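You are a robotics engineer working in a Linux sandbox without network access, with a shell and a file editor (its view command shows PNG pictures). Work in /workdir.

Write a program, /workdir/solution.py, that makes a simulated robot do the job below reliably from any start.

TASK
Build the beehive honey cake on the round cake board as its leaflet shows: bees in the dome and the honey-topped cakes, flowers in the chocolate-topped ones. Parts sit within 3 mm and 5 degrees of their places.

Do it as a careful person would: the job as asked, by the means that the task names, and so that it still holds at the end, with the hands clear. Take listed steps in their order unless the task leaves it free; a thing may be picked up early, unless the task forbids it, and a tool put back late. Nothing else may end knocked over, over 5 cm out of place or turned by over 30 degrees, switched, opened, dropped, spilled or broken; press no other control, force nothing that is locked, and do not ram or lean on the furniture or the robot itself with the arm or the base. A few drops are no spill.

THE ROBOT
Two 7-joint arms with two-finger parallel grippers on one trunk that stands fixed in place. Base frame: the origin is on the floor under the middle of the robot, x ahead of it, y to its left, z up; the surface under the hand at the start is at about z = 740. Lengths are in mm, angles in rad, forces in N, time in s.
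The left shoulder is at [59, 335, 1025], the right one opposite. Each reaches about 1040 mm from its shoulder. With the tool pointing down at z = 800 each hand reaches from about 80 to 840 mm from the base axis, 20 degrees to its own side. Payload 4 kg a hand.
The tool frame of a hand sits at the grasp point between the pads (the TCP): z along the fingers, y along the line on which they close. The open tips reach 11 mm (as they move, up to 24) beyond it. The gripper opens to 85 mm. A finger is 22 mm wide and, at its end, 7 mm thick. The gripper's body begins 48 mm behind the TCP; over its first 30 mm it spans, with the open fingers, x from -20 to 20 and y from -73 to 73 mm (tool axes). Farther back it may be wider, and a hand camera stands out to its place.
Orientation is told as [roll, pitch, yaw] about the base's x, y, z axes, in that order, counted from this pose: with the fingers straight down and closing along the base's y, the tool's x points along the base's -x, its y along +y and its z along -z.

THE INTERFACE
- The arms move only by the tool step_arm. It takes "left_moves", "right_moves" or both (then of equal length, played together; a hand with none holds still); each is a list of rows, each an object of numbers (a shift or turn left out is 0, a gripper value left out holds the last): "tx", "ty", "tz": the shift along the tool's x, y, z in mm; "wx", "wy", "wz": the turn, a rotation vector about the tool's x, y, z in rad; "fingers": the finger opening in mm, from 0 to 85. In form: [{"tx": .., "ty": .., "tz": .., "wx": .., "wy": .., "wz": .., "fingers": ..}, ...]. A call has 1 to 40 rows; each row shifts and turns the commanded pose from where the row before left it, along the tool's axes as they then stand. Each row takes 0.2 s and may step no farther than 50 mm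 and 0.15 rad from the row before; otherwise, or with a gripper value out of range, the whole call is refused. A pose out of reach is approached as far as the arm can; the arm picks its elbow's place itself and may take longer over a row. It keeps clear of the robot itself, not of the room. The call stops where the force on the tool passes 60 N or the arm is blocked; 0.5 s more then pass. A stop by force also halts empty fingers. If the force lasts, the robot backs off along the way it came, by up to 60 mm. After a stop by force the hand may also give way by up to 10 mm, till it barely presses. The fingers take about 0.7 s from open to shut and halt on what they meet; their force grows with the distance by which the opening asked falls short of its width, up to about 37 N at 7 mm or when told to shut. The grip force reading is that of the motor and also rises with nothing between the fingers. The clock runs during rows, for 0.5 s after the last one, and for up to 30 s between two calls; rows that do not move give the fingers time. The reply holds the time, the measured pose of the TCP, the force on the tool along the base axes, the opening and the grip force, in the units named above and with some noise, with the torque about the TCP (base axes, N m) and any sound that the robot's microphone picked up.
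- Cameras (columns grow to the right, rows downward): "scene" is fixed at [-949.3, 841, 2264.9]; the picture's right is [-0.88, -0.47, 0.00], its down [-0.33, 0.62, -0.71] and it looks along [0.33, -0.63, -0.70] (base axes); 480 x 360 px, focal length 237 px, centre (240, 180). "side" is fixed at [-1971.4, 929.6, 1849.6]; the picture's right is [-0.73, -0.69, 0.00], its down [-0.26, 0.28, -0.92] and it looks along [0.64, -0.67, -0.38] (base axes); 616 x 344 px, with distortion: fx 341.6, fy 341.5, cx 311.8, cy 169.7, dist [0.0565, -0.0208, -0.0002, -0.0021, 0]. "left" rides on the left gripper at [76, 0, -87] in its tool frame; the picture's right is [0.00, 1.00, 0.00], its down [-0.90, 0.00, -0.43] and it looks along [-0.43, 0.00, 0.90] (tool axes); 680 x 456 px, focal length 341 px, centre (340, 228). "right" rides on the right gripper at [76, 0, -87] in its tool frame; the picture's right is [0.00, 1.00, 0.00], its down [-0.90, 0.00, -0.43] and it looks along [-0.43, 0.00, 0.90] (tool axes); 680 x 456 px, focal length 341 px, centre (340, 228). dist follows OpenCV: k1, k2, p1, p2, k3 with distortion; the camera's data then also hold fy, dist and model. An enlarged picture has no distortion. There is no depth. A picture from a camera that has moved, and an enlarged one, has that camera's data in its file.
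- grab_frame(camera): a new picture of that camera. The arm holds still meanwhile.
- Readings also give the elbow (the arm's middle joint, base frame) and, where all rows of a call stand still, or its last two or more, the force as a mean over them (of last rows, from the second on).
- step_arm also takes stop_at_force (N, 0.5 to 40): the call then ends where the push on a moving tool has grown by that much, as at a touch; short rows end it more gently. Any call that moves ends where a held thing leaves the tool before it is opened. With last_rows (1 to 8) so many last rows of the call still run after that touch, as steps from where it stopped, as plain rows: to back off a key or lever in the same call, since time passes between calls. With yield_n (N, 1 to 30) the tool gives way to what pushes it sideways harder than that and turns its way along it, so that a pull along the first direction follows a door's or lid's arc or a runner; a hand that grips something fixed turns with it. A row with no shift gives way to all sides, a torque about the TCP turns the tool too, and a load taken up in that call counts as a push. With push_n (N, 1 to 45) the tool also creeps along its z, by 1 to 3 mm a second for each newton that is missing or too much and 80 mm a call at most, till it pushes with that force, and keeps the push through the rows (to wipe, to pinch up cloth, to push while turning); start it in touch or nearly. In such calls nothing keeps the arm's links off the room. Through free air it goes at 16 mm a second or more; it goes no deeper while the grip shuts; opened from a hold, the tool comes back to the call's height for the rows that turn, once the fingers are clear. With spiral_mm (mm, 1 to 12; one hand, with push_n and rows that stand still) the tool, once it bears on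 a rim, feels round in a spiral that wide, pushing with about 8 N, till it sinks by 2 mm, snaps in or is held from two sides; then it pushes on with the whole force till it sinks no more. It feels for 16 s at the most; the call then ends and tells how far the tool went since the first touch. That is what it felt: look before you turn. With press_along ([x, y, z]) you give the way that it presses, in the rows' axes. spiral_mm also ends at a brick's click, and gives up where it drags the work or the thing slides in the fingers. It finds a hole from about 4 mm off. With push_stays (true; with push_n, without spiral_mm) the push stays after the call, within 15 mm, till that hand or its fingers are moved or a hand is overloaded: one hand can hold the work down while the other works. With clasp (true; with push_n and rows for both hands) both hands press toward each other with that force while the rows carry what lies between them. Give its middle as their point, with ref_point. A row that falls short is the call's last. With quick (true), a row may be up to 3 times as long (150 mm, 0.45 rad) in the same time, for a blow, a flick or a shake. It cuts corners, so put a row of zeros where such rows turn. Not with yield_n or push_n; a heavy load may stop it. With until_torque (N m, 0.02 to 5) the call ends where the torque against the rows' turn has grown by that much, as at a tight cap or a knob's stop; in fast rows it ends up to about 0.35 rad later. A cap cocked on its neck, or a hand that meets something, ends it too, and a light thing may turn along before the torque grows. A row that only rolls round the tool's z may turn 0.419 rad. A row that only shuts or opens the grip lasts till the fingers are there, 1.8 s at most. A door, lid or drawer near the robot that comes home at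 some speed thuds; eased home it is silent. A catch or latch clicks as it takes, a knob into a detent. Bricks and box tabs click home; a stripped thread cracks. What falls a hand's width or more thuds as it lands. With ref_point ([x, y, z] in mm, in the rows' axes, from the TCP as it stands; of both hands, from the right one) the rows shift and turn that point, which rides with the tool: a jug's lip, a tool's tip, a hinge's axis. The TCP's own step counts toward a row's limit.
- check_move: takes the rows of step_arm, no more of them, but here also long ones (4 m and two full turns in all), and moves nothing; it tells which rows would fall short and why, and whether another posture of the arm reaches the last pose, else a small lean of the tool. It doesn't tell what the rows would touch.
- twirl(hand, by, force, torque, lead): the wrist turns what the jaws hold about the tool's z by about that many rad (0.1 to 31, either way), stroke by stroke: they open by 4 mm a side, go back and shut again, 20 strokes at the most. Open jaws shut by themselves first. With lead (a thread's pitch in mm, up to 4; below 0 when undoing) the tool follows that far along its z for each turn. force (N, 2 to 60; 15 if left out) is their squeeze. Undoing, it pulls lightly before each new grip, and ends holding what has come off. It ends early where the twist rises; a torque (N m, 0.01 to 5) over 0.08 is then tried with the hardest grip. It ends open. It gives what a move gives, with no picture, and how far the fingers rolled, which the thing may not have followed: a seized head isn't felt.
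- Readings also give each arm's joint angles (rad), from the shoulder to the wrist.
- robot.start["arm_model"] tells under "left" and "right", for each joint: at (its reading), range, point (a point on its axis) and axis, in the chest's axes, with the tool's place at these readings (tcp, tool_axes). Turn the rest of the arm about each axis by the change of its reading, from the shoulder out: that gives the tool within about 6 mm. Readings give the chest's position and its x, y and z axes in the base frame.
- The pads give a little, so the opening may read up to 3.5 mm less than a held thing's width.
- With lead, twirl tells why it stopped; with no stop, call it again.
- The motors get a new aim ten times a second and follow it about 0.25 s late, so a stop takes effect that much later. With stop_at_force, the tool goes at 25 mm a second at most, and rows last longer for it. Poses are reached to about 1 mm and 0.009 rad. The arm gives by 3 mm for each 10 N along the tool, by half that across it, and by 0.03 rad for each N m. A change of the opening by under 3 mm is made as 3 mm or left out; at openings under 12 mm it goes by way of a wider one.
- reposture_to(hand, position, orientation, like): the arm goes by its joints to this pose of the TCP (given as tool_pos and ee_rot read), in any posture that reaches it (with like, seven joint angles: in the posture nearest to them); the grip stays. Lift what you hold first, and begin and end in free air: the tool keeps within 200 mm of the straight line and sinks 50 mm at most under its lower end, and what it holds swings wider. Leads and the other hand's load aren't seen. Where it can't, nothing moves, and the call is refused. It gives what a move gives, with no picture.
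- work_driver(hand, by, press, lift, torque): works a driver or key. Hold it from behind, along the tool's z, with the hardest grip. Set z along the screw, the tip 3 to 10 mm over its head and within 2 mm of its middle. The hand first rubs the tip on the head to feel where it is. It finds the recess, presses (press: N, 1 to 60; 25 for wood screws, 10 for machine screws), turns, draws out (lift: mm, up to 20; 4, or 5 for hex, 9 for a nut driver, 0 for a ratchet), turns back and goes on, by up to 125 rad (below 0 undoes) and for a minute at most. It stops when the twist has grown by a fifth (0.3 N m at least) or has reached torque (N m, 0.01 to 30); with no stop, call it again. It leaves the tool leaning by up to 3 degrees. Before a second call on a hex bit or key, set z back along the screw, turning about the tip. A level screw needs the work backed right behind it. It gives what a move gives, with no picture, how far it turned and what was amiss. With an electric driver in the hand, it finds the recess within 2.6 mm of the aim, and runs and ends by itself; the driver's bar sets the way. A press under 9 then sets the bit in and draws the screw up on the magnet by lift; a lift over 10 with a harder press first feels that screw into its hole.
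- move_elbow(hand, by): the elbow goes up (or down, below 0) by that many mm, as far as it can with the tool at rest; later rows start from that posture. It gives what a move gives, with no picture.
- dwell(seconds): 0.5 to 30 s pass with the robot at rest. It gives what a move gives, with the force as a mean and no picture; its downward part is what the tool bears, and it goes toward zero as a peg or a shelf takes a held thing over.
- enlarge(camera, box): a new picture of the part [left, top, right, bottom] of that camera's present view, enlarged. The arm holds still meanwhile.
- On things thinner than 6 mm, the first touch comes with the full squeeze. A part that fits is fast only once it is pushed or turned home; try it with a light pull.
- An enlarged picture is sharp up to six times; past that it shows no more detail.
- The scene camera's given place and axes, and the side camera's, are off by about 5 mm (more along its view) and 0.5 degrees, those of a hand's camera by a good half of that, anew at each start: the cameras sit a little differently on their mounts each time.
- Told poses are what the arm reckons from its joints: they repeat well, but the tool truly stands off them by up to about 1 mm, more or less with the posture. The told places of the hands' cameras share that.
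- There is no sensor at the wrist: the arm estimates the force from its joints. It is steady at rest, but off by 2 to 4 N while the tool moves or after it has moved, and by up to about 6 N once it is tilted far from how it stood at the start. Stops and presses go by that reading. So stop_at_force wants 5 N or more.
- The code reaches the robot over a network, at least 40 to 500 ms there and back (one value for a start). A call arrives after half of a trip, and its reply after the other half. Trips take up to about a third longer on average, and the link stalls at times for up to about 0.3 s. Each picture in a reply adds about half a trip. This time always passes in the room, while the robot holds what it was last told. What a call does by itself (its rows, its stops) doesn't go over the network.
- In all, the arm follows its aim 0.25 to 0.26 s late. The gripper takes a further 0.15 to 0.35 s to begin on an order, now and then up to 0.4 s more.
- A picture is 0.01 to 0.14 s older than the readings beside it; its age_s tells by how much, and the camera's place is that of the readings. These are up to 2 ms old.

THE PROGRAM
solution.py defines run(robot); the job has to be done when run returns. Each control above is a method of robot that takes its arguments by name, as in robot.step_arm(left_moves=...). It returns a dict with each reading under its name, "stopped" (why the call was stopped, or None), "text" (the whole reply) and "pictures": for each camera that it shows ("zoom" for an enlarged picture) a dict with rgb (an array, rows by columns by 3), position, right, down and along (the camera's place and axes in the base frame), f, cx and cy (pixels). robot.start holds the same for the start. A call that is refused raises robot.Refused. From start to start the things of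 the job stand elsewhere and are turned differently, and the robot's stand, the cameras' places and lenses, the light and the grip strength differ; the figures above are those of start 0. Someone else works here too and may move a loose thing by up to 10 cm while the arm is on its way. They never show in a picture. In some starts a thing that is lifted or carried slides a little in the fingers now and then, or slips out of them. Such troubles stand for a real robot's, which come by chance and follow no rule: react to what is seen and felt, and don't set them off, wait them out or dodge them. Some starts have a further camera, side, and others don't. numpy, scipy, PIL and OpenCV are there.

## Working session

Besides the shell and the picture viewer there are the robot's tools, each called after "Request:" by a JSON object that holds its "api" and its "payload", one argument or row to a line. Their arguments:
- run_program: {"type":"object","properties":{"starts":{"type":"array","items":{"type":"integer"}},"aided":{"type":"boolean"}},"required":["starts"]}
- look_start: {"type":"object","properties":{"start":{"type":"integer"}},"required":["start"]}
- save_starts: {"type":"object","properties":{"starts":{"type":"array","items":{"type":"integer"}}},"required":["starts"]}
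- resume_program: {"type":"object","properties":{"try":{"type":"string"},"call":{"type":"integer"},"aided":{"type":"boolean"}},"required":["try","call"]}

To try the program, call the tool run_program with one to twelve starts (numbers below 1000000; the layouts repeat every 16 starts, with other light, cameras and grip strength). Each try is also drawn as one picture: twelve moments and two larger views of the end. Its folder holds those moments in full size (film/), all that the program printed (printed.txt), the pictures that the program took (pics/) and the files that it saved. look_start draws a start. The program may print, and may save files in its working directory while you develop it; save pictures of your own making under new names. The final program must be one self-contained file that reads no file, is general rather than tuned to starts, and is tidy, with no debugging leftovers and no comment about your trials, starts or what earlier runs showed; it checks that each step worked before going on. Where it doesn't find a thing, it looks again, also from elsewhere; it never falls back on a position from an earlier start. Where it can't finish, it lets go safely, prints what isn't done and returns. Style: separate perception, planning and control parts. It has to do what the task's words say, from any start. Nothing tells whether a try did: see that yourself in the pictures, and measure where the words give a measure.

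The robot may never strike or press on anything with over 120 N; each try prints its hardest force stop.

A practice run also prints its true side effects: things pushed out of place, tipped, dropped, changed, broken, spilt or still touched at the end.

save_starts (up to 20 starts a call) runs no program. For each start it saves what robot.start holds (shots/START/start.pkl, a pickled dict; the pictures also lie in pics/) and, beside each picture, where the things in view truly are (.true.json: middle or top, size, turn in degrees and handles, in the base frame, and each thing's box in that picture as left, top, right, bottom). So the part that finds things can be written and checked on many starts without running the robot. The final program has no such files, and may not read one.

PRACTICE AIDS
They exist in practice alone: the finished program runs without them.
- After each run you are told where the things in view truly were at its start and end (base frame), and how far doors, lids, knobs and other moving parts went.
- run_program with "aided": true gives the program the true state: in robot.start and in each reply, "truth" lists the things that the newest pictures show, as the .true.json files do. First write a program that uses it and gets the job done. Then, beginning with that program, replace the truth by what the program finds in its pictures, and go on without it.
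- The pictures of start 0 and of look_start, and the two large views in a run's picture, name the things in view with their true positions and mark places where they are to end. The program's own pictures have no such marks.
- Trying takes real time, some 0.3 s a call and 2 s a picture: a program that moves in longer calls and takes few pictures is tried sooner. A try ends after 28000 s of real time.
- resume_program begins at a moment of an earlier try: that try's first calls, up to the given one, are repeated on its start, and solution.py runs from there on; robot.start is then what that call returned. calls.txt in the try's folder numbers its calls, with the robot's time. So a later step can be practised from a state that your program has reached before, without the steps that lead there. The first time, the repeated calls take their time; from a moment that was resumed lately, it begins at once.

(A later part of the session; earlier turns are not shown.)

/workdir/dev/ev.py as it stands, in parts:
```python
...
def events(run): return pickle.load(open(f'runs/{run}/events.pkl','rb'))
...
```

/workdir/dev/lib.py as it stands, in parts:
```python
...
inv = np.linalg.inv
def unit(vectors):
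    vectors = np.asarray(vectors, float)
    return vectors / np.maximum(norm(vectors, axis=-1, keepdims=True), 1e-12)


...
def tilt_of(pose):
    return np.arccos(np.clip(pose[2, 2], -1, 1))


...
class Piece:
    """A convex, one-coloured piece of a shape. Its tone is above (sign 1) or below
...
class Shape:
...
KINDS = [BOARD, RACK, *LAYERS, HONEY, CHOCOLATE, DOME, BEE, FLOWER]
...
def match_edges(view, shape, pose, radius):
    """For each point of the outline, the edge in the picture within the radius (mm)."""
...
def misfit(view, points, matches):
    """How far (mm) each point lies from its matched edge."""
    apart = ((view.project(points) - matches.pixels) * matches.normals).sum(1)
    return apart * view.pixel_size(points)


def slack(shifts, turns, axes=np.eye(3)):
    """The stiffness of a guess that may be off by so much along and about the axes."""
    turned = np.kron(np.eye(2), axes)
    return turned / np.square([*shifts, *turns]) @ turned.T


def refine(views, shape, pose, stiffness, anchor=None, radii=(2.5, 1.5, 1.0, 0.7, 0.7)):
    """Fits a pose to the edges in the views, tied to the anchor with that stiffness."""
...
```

```bash
cd /workdir; cat runs/011_start2/log.txt | cut -c1-210 | sed -n 1,70p; ls start0/pics shots 2>/dev/null | head -40
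```

```text
   9 c7 cal 0.94
  18 c12 cal 0.81
  89 c77 detect p40 12s ('missing', [])
 113 c80   p42 doorway l [463.22 437.66 738.99] yaw -0.0 tilt 0.0 q 1.00 seen 0.99 d [-0.3 -0.1 -0.4]  ERR [ 0.2 -0.3 -1. ] true yaw -132.0 tilt 0 foot 740.0
 122 c83   p43 doorway l [463.1  438.02 739.04] yaw -0.0 tilt 0.1 q 1.00 seen 0.99 d [-0.1  0.4  0.1]  ERR [ 0.1  0.  -1. ] true yaw -132.0 tilt 0 foot 740.0
 125 c85   p44 doorway l [463.37 437.97 739.13] yaw -0.0 tilt 0.0 q 1.00 seen 0.93 d [ 0.3 -0.   0.1]  ERR [ 0.4 -0.  -0.9] true yaw -132.0 tilt 0 foot 740.0
 134 c88   p45 doorway l [462.92 438.23 739.06] yaw -0.0 tilt 0.0 q 1.00 seen 0.99 d [-0.4  0.3 -0.1]  ERR [-0.1  0.2 -0.9] true yaw -132.0 tilt 0 foot 740.0
 136 c90   p46 doorway l [463.08 438.17 738.79] yaw -0.0 tilt 0.1 q 1.00 seen 0.92 d [ 0.2 -0.1 -0.3]  ERR [ 0.1  0.2 -1.2] true yaw -132.0 tilt 0 foot 740.0
 138 c92   p47 doorway l [463.16 438.28 738.82] yaw -0.0 tilt 0.1 q 1.00 seen 0.90 d [0.1 0.1 0. ]  ERR [ 0.1  0.3 -1.2] true yaw -132.0 tilt 0 foot 740.0
 139 c94   p48 doorway l [463.29 438.13 738.79] yaw 0.0 tilt 0.1 q 1.00 seen 0.93 d [ 0.1 -0.1 -0. ]  ERR [ 0.3  0.1 -1.2] true yaw -132.0 tilt 0 foot 740.0
 139 c94 door yaw -131.0 ERR [ 0.3  0.1 -1.2] true yaw -132.0 tilt 0 foot 740.0
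 139 c94 PLAN doorway layer [463. 438. 739.] 0s left cost 0.3 w30.1 lean 0 az -56 cam- > goal lean 0 az -14 cam-
 150 c97   p49 doorway l [462.92 437.55 739.3 ] yaw -131.0 tilt 0.1 q 1.00 seen 0.84 d [-0.4 -0.6  0.5]  ERR [-0.1 -0.5 -0.7] true yaw -132.0 tilt 0 foot 740.0
 152 c99   p50 doorway l [462.81 437.63 739.14] yaw -131.0 tilt 0.4 q 1.00 seen 0.84 d [-0.1  0.1 -0.2]  ERR [-0.1 -0.4 -0.9] true yaw -132.0 tilt 0 foot 740.0
 154 c100   lowered off [1.1 0.6 1. ] F [-2.2  1.4  1.2] gap 38.1 grip 0.0
 156 c101   gap asked 25.6 is 27.2 force 7.6
 161 c104   p51 held d [-1.  -0.   2.2] turn [-1.6 -3.6  0. ] ERR [-0.8  0.6 -1.6] true yaw -90.0 tilt 2 foot 809.0
 161 c104   p51 board [619.72  46.86 765.25] yaw -89.0 tilt 0.1 q 0.83 seen 0.49 d [ 0.2 -0.2 -0.1]  ERR [ 0.7 -0.1 -0.8] true yaw -89.0 tilt 0 foot 740.0
 163 c106   p52 held d [-0.7 -0.   0.6] turn [-0.5 -0.3 -0. ] ERR [-1.4  0.5 -3.2] true yaw -90.0 tilt 5 foot 765.0
 163 c106   p52 board [619.68  46.74 765.12] yaw -89.0 tilt 0.2 q 0.80 seen 0.49 d [-0.  -0.1 -0.1]  ERR [ 0.7 -0.2 -0.9] true yaw -89.0 tilt 0 foot 740.0
 165 c107   fine off [0.1 0.4 0.7] bias [0. 0. 0.] F [-1.9  1.5 -0.4]
 167 c108   lowered off [0.1 0.5 0.4] F [-1.4  1.2 -0.2] gap 26.5 grip 3.1
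 168 c109   gap asked 38.1 is 38.1 force 0.0
 170 c111   p53 doorway l [620.16  46.92 759.04] yaw -89.0 tilt 0.2 q 1.00 seen 0.83 d [ 0.5  0.2 -1.1]  ERR [ 0.2 -0.1 -1. ] true yaw -90.0 tilt 0 foot 760.0
 174 c113   p54 doorway l [619.9   46.8  759.17] yaw -89.0 tilt 0.1 q 0.99 seen 0.99 d [-0.3 -0.1  0.1]  ERR [-0.1 -0.2 -0.8] true yaw -90.0 tilt 0 foot 760.0
 174 c113 door yaw -90.0 ERR [-0.1 -0.2 -0.8] true yaw -90.0 tilt 0 foot 760.0
 174 c113 CHECK doorway layer 1.0 mm 1.0 deg
 174 c113 PLAN widest plain layer [641. 268. 740.] 0s left cost 0.2 w30.3 lean 0 az -0 cam- > goal lean 0 az -29 cam-
 178 c115   p55 widest pl [640.54 268.02 739.19] yaw -0.0 tilt 0.1 q 1.00 seen 0.84 d [-0.1  0.3 -0.5]  ERR [ 0.5  0.  -0.8] true yaw -177.0 tilt 0 foot 740.0
 180 c117   p56 widest pl [640.35 267.83 739.1 ] yaw -0.0 tilt 0.2 q 0.99 seen 0.84 d [-0.2 -0.2 -0.1]  ERR [ 0.4 -0.2 -0.9] true yaw -177.0 tilt 0 foot 740.0
 183 c118   lowered off [0.9 0.3 0.8] F [-1.2 -0.3  0.1] gap 38.1 grip 0.0
 184 c119   gap asked 25.8 is 27.5 force 6.3
 189 c122   p57 held d [-2.3 -3.1  7. ] turn [ 2.8 -2.1  0. ] ERR [-1.4  4.1 -6.6] true yaw 156.0 tilt 1 foot 826.0
 189 c122   p57 board [619.44  46.65 765.05] yaw -89.0 tilt 0.2 q 0.91 seen 0.52 d [-0.2 -0.1 -0.1]  ERR [ 0.4 -0.3 -1. ] true yaw -89.0 tilt 0 foot 740.0
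 191 c124   p58 held d [-0.8 -0.1 -0.1] turn [ 0.3 -0.9 -0. ] ERR [-1.9  3.9 -6.8] true yaw 155.0 tilt 3 foot 789.0
 191 c124   p58 board [619.35  46.66 765.05] yaw -89.1 tilt 0.2 q 0.84 seen 0.52 d [-0.1  0.   0. ]  ERR [ 0.3 -0.3 -0.9] true yaw -89.0 tilt 0 foot 740.0
 193 c125   fine off [-0.1  0.1  1.1] bias [0. 0. 0.] F [-1.7  1.4 -0.1]
 194 c126   lowered off [-0.1 -0.3  0.8] F [0.  1.5 0.7] gap 26.9 grip 3.0
 196 c127   gap asked 38.3 is 38.8 force 0.0
 198 c129   p59 widest pl [621.45  42.77 775.1 ] yaw -29.1 tilt 0.3 q 1.00 seen 0.84 d [ 2.1 -3.9 -1. ]  ERR [-0.5 -0.2 -0.9] true yaw 155.0 tilt 0 foot 776.0
 198 c129 CHECK widest plain layer 4.5 mm 0.2 deg
 198 c129 PLAN widest plain layer [621.  43. 775.] 0s left cost 0.4 w30.3 lean 0 az -29 cam- > goal lean 0 az -29 cam-
 200 c131   p60 widest pl [621.44  43.16 774.91] yaw -29.1 tilt 0.5 q 1.00 seen 0.84 d [-0.   0.4 -0.2]  ERR [-0.5  0.1 -1.1] true yaw 155.0 tilt 0 foot 776.0
 202 c133   p61 widest pl [621.38  43.12 774.93] yaw -29.1 tilt 0.5 q 1.00 seen 0.84 d [-0.1 -0.   0. ]  ERR [-0.6  0.1 -1.1] true yaw 155.0 tilt 0 foot 776.0
 205 c134   lowered off [-0.1  0.3  0.8] F [-0.9  1.4  1.1] gap 38.8 grip 0.0
 206 c135   gap asked 25.8 is 32.3 force 10.5
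 209 c138   p62 held NONE ERR [  0.3   1.1 -19.4] true yaw 159.0 tilt 9 foot 838.0
 209 c138 MISHAP the widest plain layer isn't where it was
 209 c139 detect p63 0s []
 209 c139 detect p63 0s []
 212 c141 detect p64 0s []
 212 c141 detect p64 0s []
 214 c143 detect p65 0s []
 214 c143 detect p65 0s []
 217 c145 detect p66 0s []
 217 c145 detect p66 0s []
 220 c147 detect p67 0s []
 220 c147 detect p67 0s []
 223 c149 detect p68 0s []
 223 c149 detect p68 0s []
 223 c149 PLAN widest plain layer [619.  47. 828.] 0s left cost 0.2 w30.3 lean 0 az -29 cam- > goal lean 0 az -29 cam-
 226 c151   p69 widest pl NONE ERR [-23.7  63.1  53.6] true yaw 134.0 tilt 9 foot 763.0
 226 c151 MISHAP the widest plain layer isn't where it was
 226 c152 detect p70 0s []
 226 c152 detect p70 0s []
 229 c154 detect p71 0s []
 229 c154 detect p71 0s [('widest pl', [644.0, -18.0, 766.0])]
 229 c154 CHECK widest plain layer 70.1 mm 0.2 deg
 229 c154 PLAN widest plain layer [644. -18. 766.] 0s left cost 0.7 w30.3 lean 0 az -45 cam- > goal lean 0 az -29 cam-
 232 c156   p72 widest pl [642.56 -15.8  766.51] yaw 0.0 tilt 0.2 q 0.54 seen 0.83 d [-1.5  2.3  1. ]  ERR [-0.4  0.2 -7.5] true yaw 134.0 tilt 9 foot 763.0
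shots:
0
1
10
11
12
13
14
15
2
3
4
5
6
7
8
9

start0/pics:
000_left.json
000_left.png
000_right.json
000_right.png
000_scene.json
000_scene.png
000_side.json
000_side.png
```

```bash
cd /workdir; RAW=1 python3 -m dev.ev 011_start2 2 51 52 56 57
```

```text
(no output)
```

View /workdir/view/a.png

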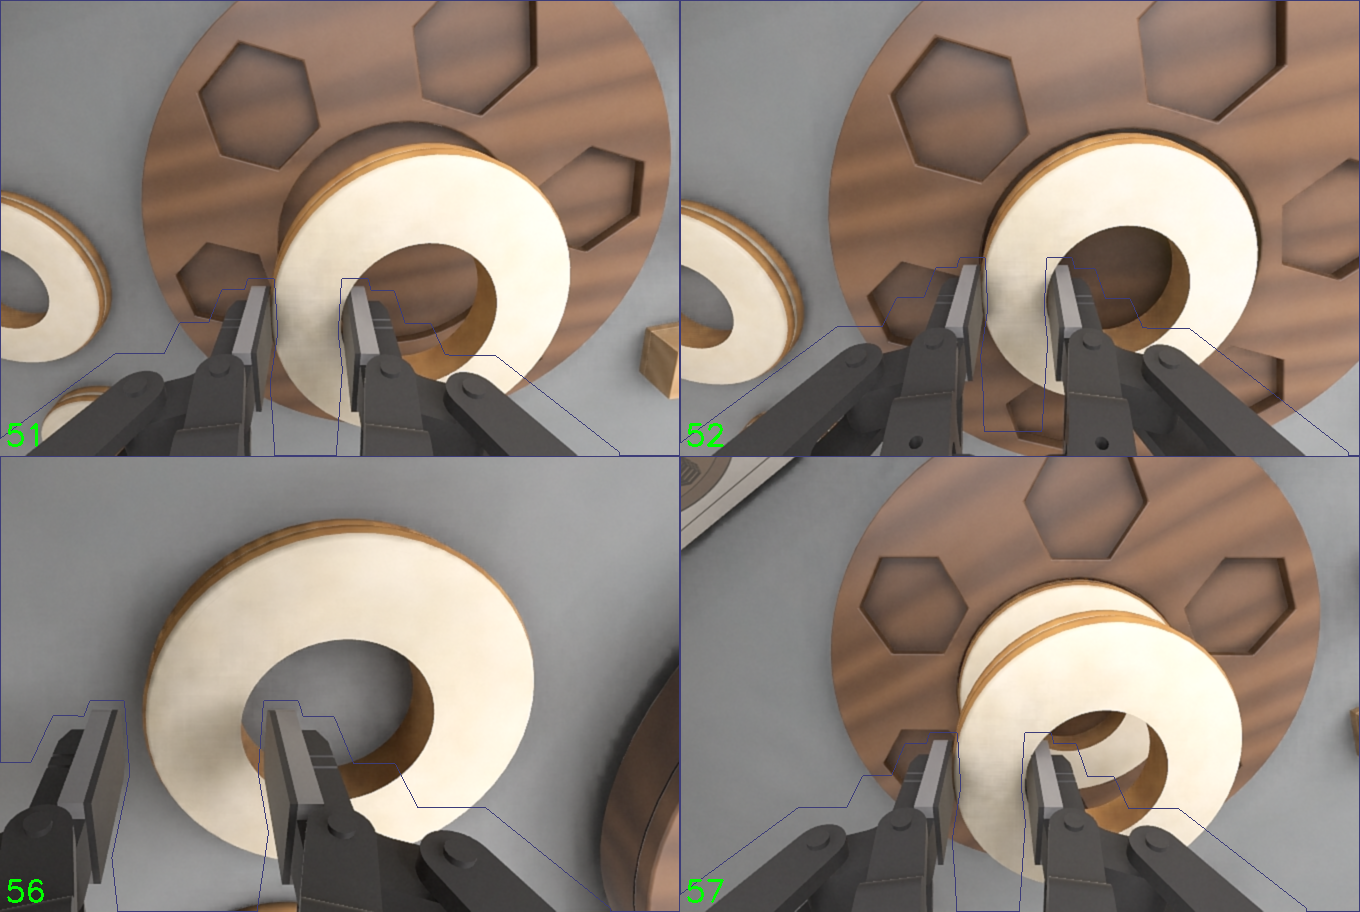

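View /workdir/start0/pics/000_right.png

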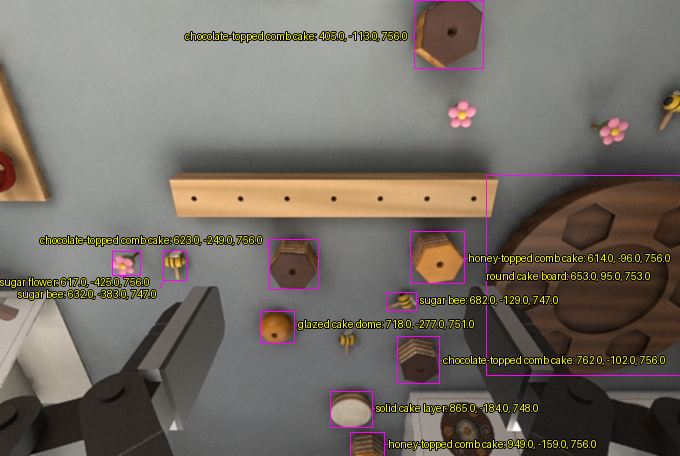

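```bash
cd /workdir; cat > dev/q1.py <<'EOF'
from dev.ev import *
from scipy.optimize import least_squares
run=sys.argv[1];R=Run(run);E=[e for e in events(run) if e['ev']=='held']
def scaled(shape,held,sy,sx,sz=1):
    w=unit(held[1,:3]*(1,1,0));u=np.cross(Z,w)
    M=sy*np.outer(w,w)+sx*np.outer(u,u)+sz*np.outer(Z,Z)
    c=8*Z
    return Shape(*(Piece((p.vertices-c)@M+c,p.tone,p.sign,p.samples) for p in shape.pieces))
for e in E:
    v=R[e['pic']];k=KINDS[e['kind']];held=e['held'];pose=v.tool@held
    best=[]
    for sy in np.arange(.84,1.01,.02):
        for sx in (1,1.02,1.04):
            sh=scaled(k.shape,held,sy,sx)
            st=slack((3,3,3),(.1,.1,1e-3),v.tool[:3,:3])
            f=refine([v],sh,pose,st,radii=(5,3,2,1,.7,.7))
            m=match_edges(v,sh,f.pose,.7)
            r=np.sqrt(np.mean(np.minimum(misfit(v,m.points,m),1)**2))
            best.append((round(f.quality,2),-r,sy,sx,(inv(v.tool)@f.pose)[:3,3]-held[:3,3],np.degrees(tilt_of(f.pose))))
    best.sort(key=lambda b:-b[0]-b[1])
    print(e['pic'],k.name,'gap',v.gap)
    for b in best[:3]: print('   q %.2f rms %.2f sy %.2f sx %.2f'%b[:4],b[4],'%.1f'%b[5])
EOF
python3 -m dev.q1 011_start2; sed -n 70,140p runs/011_start2/log.txt | grep -E "held|gap asked|CHECK" | cut -c1-170
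```

```text
51 doorway layer gap 26.5
   q 0.99 rms -0.21 sy 0.94 sx 1.04 [-2.54 -3.13  5.87] 2.5
   q 0.97 rms -0.27 sy 0.92 sx 1.04 [-1.51 -3.65  4.2 ] 2.3
   q 0.95 rms -0.25 sy 0.86 sx 1.00 [ 3.43 -5.97 -2.43] 2.2
52 doorway layer gap 26.5
   q 0.98 rms -0.17 sy 0.90 sx 1.00 [ 1.44 -4.69 -0.61] 5.2
   q 0.97 rms -0.17 sy 0.94 sx 1.04 [-1.81 -3.16  3.83] 5.2
   q 0.97 rms -0.18 sy 0.92 sx 1.02 [-0.14 -3.95  1.57] 5.2
57 widest plain layer gap 26.9
   q 1.00 rms -0.12 sy 0.94 sx 1.04 [-1.78 -2.39  5.35] 1.6
   q 0.99 rms -0.15 sy 0.92 sx 1.02 [-0.14 -3.1   3.2 ] 1.5
   q 0.99 rms -0.17 sy 0.90 sx 1.00 [ 1.48 -3.8   1.08] 1.4
58 widest plain layer gap 26.9
   q 1.00 rms -0.09 sy 0.94 sx 1.04 [-0.04  0.74 -1.32] 2.6
   q 0.99 rms -0.13 sy 0.90 sx 1.00 [ 3.31 -0.7  -5.71] 2.8
   q 0.99 rms -0.13 sy 0.92 sx 1.02 [ 1.62  0.02 -3.51] 2.7
62 widest plain layer gap 26.9
   q 0.32 rms -0.40 sy 0.92 sx 1.00 [5.15 0.71 0.76] 12.5
   q 0.30 rms -0.39 sy 0.98 sx 1.00 [ 4.04  2.95 -0.37] 11.8
   q 0.30 rms -0.39 sy 1.00 sx 1.00 [2.94 1.92 0.86] 10.7
74 widest plain layer gap 26.5
   q 1.00 rms -0.11 sy 0.92 sx 1.04 [-3.33  2.75  1.04] 3.3
   q 1.00 rms -0.13 sy 0.92 sx 1.02 [-2.46  3.17  0.33] 3.5
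   q 1.00 rms -0.13 sy 0.90 sx 1.02 [-1.63  3.58 -1.09] 3.3
75 widest plain layer gap 26.5
   q 1.00 rms -0.10 sy 0.92 sx 1.04 [ 3.32  1.23 -5.03] 4.3
   q 1.00 rms -0.12 sy 0.90 sx 1.02 [ 5.01  2.05 -7.14] 4.5
   q 1.00 rms -0.13 sy 0.90 sx 1.00 [ 5.78  2.4  -7.76] 3.8
79 widest plain layer gap 26.9
   q 1.00 rms -0.09 sy 0.90 sx 1.00 [-0.25  3.89  1.02] 0.4
   q 1.00 rms -0.10 sy 0.92 sx 1.02 [-1.91  3.09  3.19] 0.5
   q 1.00 rms -0.10 sy 0.94 sx 1.04 [-3.58  2.27  5.38] 0.6
80 widest plain layer gap 26.9
   q 1.00 rms -0.17 sy 0.94 sx 1.04 [-0.49 -2.83  1.5 ] 3.1
   q 1.00 rms -0.18 sy 0.92 sx 1.02 [ 1.09 -2.04 -0.61] 3.1
   q 1.00 rms -0.20 sy 0.92 sx 1.04 [ 0.35 -2.37  0.07] 3.8
84 widest plain layer gap 26.5
   q 1.00 rms -0.11 sy 0.90 sx 1.00 [-0.1   3.99  1.54] 0.6
   q 1.00 rms -0.11 sy 0.92 sx 1.04 [-2.48  2.9   4.36] 0.4
   q 1.00 rms -0.12 sy 0.92 sx 1.02 [-1.76  3.21  3.72] 0.6
85 widest plain layer gap 26.5
   q 1.00 rms -0.15 sy 0.92 sx 1.04 [ 0.23 -2.13 -0.91] 2.5
   q 1.00 rms -0.17 sy 0.90 sx 1.02 [ 1.88 -1.35 -3.06] 2.6
   q 1.00 rms -0.19 sy 0.94 sx 1.04 [-0.43 -2.54  0.48] 2.1
89 widest plain layer gap 26.5
   q 1.00 rms -0.09 sy 0.92 sx 1.02 [-2.11  3.27  3.42] 0.7
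   q 1.00 rms -0.09 sy 0.90 sx 1.00 [-0.46  4.06  1.27] 0.7
   q 1.00 rms -0.10 sy 0.94 sx 1.04 [-3.79  2.45  5.62] 0.8
90 widest plain layer gap 26.5
   q 1.00 rms -0.12 sy 0.92 sx 1.02 [ 0.16 -2.54  0.47] 4.0
   q 1.00 rms -0.13 sy 0.90 sx 1.00 [ 1.8  -1.75 -1.68] 4.1
   q 1.00 rms -0.13 sy 0.94 sx 1.04 [-1.51 -3.35  2.65] 3.9
94 widest plain layer gap 26.5
   q 1.00 rms -0.10 sy 0.90 sx 1.00 [-0.34  4.14  1.85] 1.1
   q 1.00 rms -0.11 sy 0.92 sx 1.02 [-2.03  3.34  4.05] 1.1
   q 1.00 rms -0.13 sy 0.92 sx 1.04 [-2.67  3.08  4.63] 0.9
95 widest plain layer gap 26.5
   q 1.00 rms -0.11 sy 0.92 sx 1.04 [ 1.65 -1.14 -1.63] 4.8
   q 1.00 rms -0.11 sy 0.90 sx 1.00 [ 4.12  0.03 -4.49] 4.2
   q 1.00 rms -0.12 sy 0.92 sx 1.02 [ 2.45 -0.78 -2.31] 4.1
99 widest plain layer gap 26.9
   q 1.00 rms -0.10 sy 0.94 sx 1.04 [-2.6   2.57  4.89] 0.9
   q 1.00 rms -0.12 sy 0.92 sx 1.02 [-0.94  3.38  2.73] 0.9
   q 1.00 rms -0.13 sy 0.90 sx 1.00 [0.71 4.19 0.59] 0.8
100 widest plain layer gap 26.9
   q 1.00 rms -0.11 sy 0.90 sx 1.00 [ 2.07 -0.15 -4.12] 3.2
   q 1.00 rms -0.12 sy 0.92 sx 1.02 [ 0.42 -0.93 -1.95] 3.1
   q 1.00 rms -0.12 sy 0.94 sx 1.04 [-1.26 -1.74  0.23] 3.0
104 widest plain layer gap 26.5
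   q 1.00 rms -0.07 sy 0.92 sx 1.02 [-1.91  3.39  2.61] 0.2
   q 1.00 rms -0.08 sy 0.90 sx 1.00 [-0.24  4.19  0.45] 0.1
   q 1.00 rms -0.09 sy 0.94 sx 1.04 [-3.56  2.62  4.75] 0.2
105 widest plain layer gap 26.5
   q 1.00 rms -0.09 sy 0.92 sx 1.02 [ 0.88 -1.71 -0.63] 4.1
   q 1.00 rms -0.09 sy 0.90 sx 1.00 [ 2.53 -0.94 -2.78] 4.3
   q 1.00 rms -0.09 sy 0.94 sx 1.04 [-0.78 -2.51  1.52] 4.1
 238 c160   gap asked 25.8 is 27.2 force 7.3
 242 c163   p74 held d [-6.7  1.5  6.1] turn [-0.9 -7.   0. ] ERR [ -5.5   1.9 -10.5] true yaw 149.0 tilt 3 foot 828.0
 244 c165   p75 held d [-0.1 -0.   0. ] turn [-0. -0. -0.] ERR [ -4.8   1.2 -10.8] true yaw 148.0 tilt 5 foot 791.0
 248 c168   gap asked 38.3 is 38.4 force 0.0
 251 c170 CHECK widest plain layer 5.4 mm 0.5 deg
 258 c176   gap asked 25.8 is 27.5 force 8.7
 261 c179   p79 held d [-2.1  5.3  3.3] turn [-3.8 -2.  -0. ] ERR [-4.4 -2.7 -4.2] true yaw 147.0 tilt 1 foot 827.0
 264 c181   p80 held d [ 0.7 -0.1 -0.5] turn [-1.2  0.5 -0.1] ERR [-3.4 -3.  -3.7] true yaw 147.0 tilt 4 foot 785.0
 268 c184   gap asked 38.3 is 38.4 force 0.1
 270 c186 CHECK widest plain layer 5.2 mm 0.2 deg
 278 c192   gap asked 25.8 is 27.2 force 8.5
 281 c195   p84 held d [-2.   5.1  4.9] turn [-2.5 -1.6 -0. ] ERR [-5.  -3.1 -5.3] true yaw 146.0 tilt 1 foot 827.0
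 283 c197   p85 held d [-2.4 -3.1  3.8] turn [-0.3 -0.9  0. ] ERR [-4.7  1.2 -9.7] true yaw 146.0 tilt 3 foot 788.0
 288 c200   gap asked 38.3 is 38.4 force 0.2
 290 c202 CHECK widest plain layer 5.4 mm 0.4 deg
 298 c208   gap asked 25.8 is 27.5 force 7.3
 301 c211   p89 held d [-2.1  5.9  2.8] turn [-4.  -2.3 -0.1] ERR [-3.9 -3.7 -2.9] true yaw 146.0 tilt 0 foot 828.0
 303 c213   p90 held d [ 0.2  0.1 -0.6] turn [-0.9 -0.1 -0. ] ERR [-3.8 -3.2 -3.7] true yaw 145.0 tilt 4 foot 784.0
 309 c217   gap asked 38.3 is 38.4 force 0.1
 311 c219 CHECK widest plain layer 5.7 mm 0.3 deg
 319 c225   gap asked 25.8 is 26.9 force 6.5
 322 c228   p94 held d [-3.9  4.3  6. ] turn [-3.2 -3.7  0.2] ERR [-5.5 -1.3 -6.8] true yaw 143.0 tilt 0 foot 828.0
 325 c230   p95 held d [ 0.6 -0.  -0.2] turn [-0.6  0.7 -0.1] ERR [-4.3 -1.2 -6.7] true yaw 143.0 tilt 5 foot 786.0
 331 c234   gap asked 38.3 is 38.4 force 0.0
 333 c236 CHECK widest plain layer 6.0 mm 0.3 deg
```

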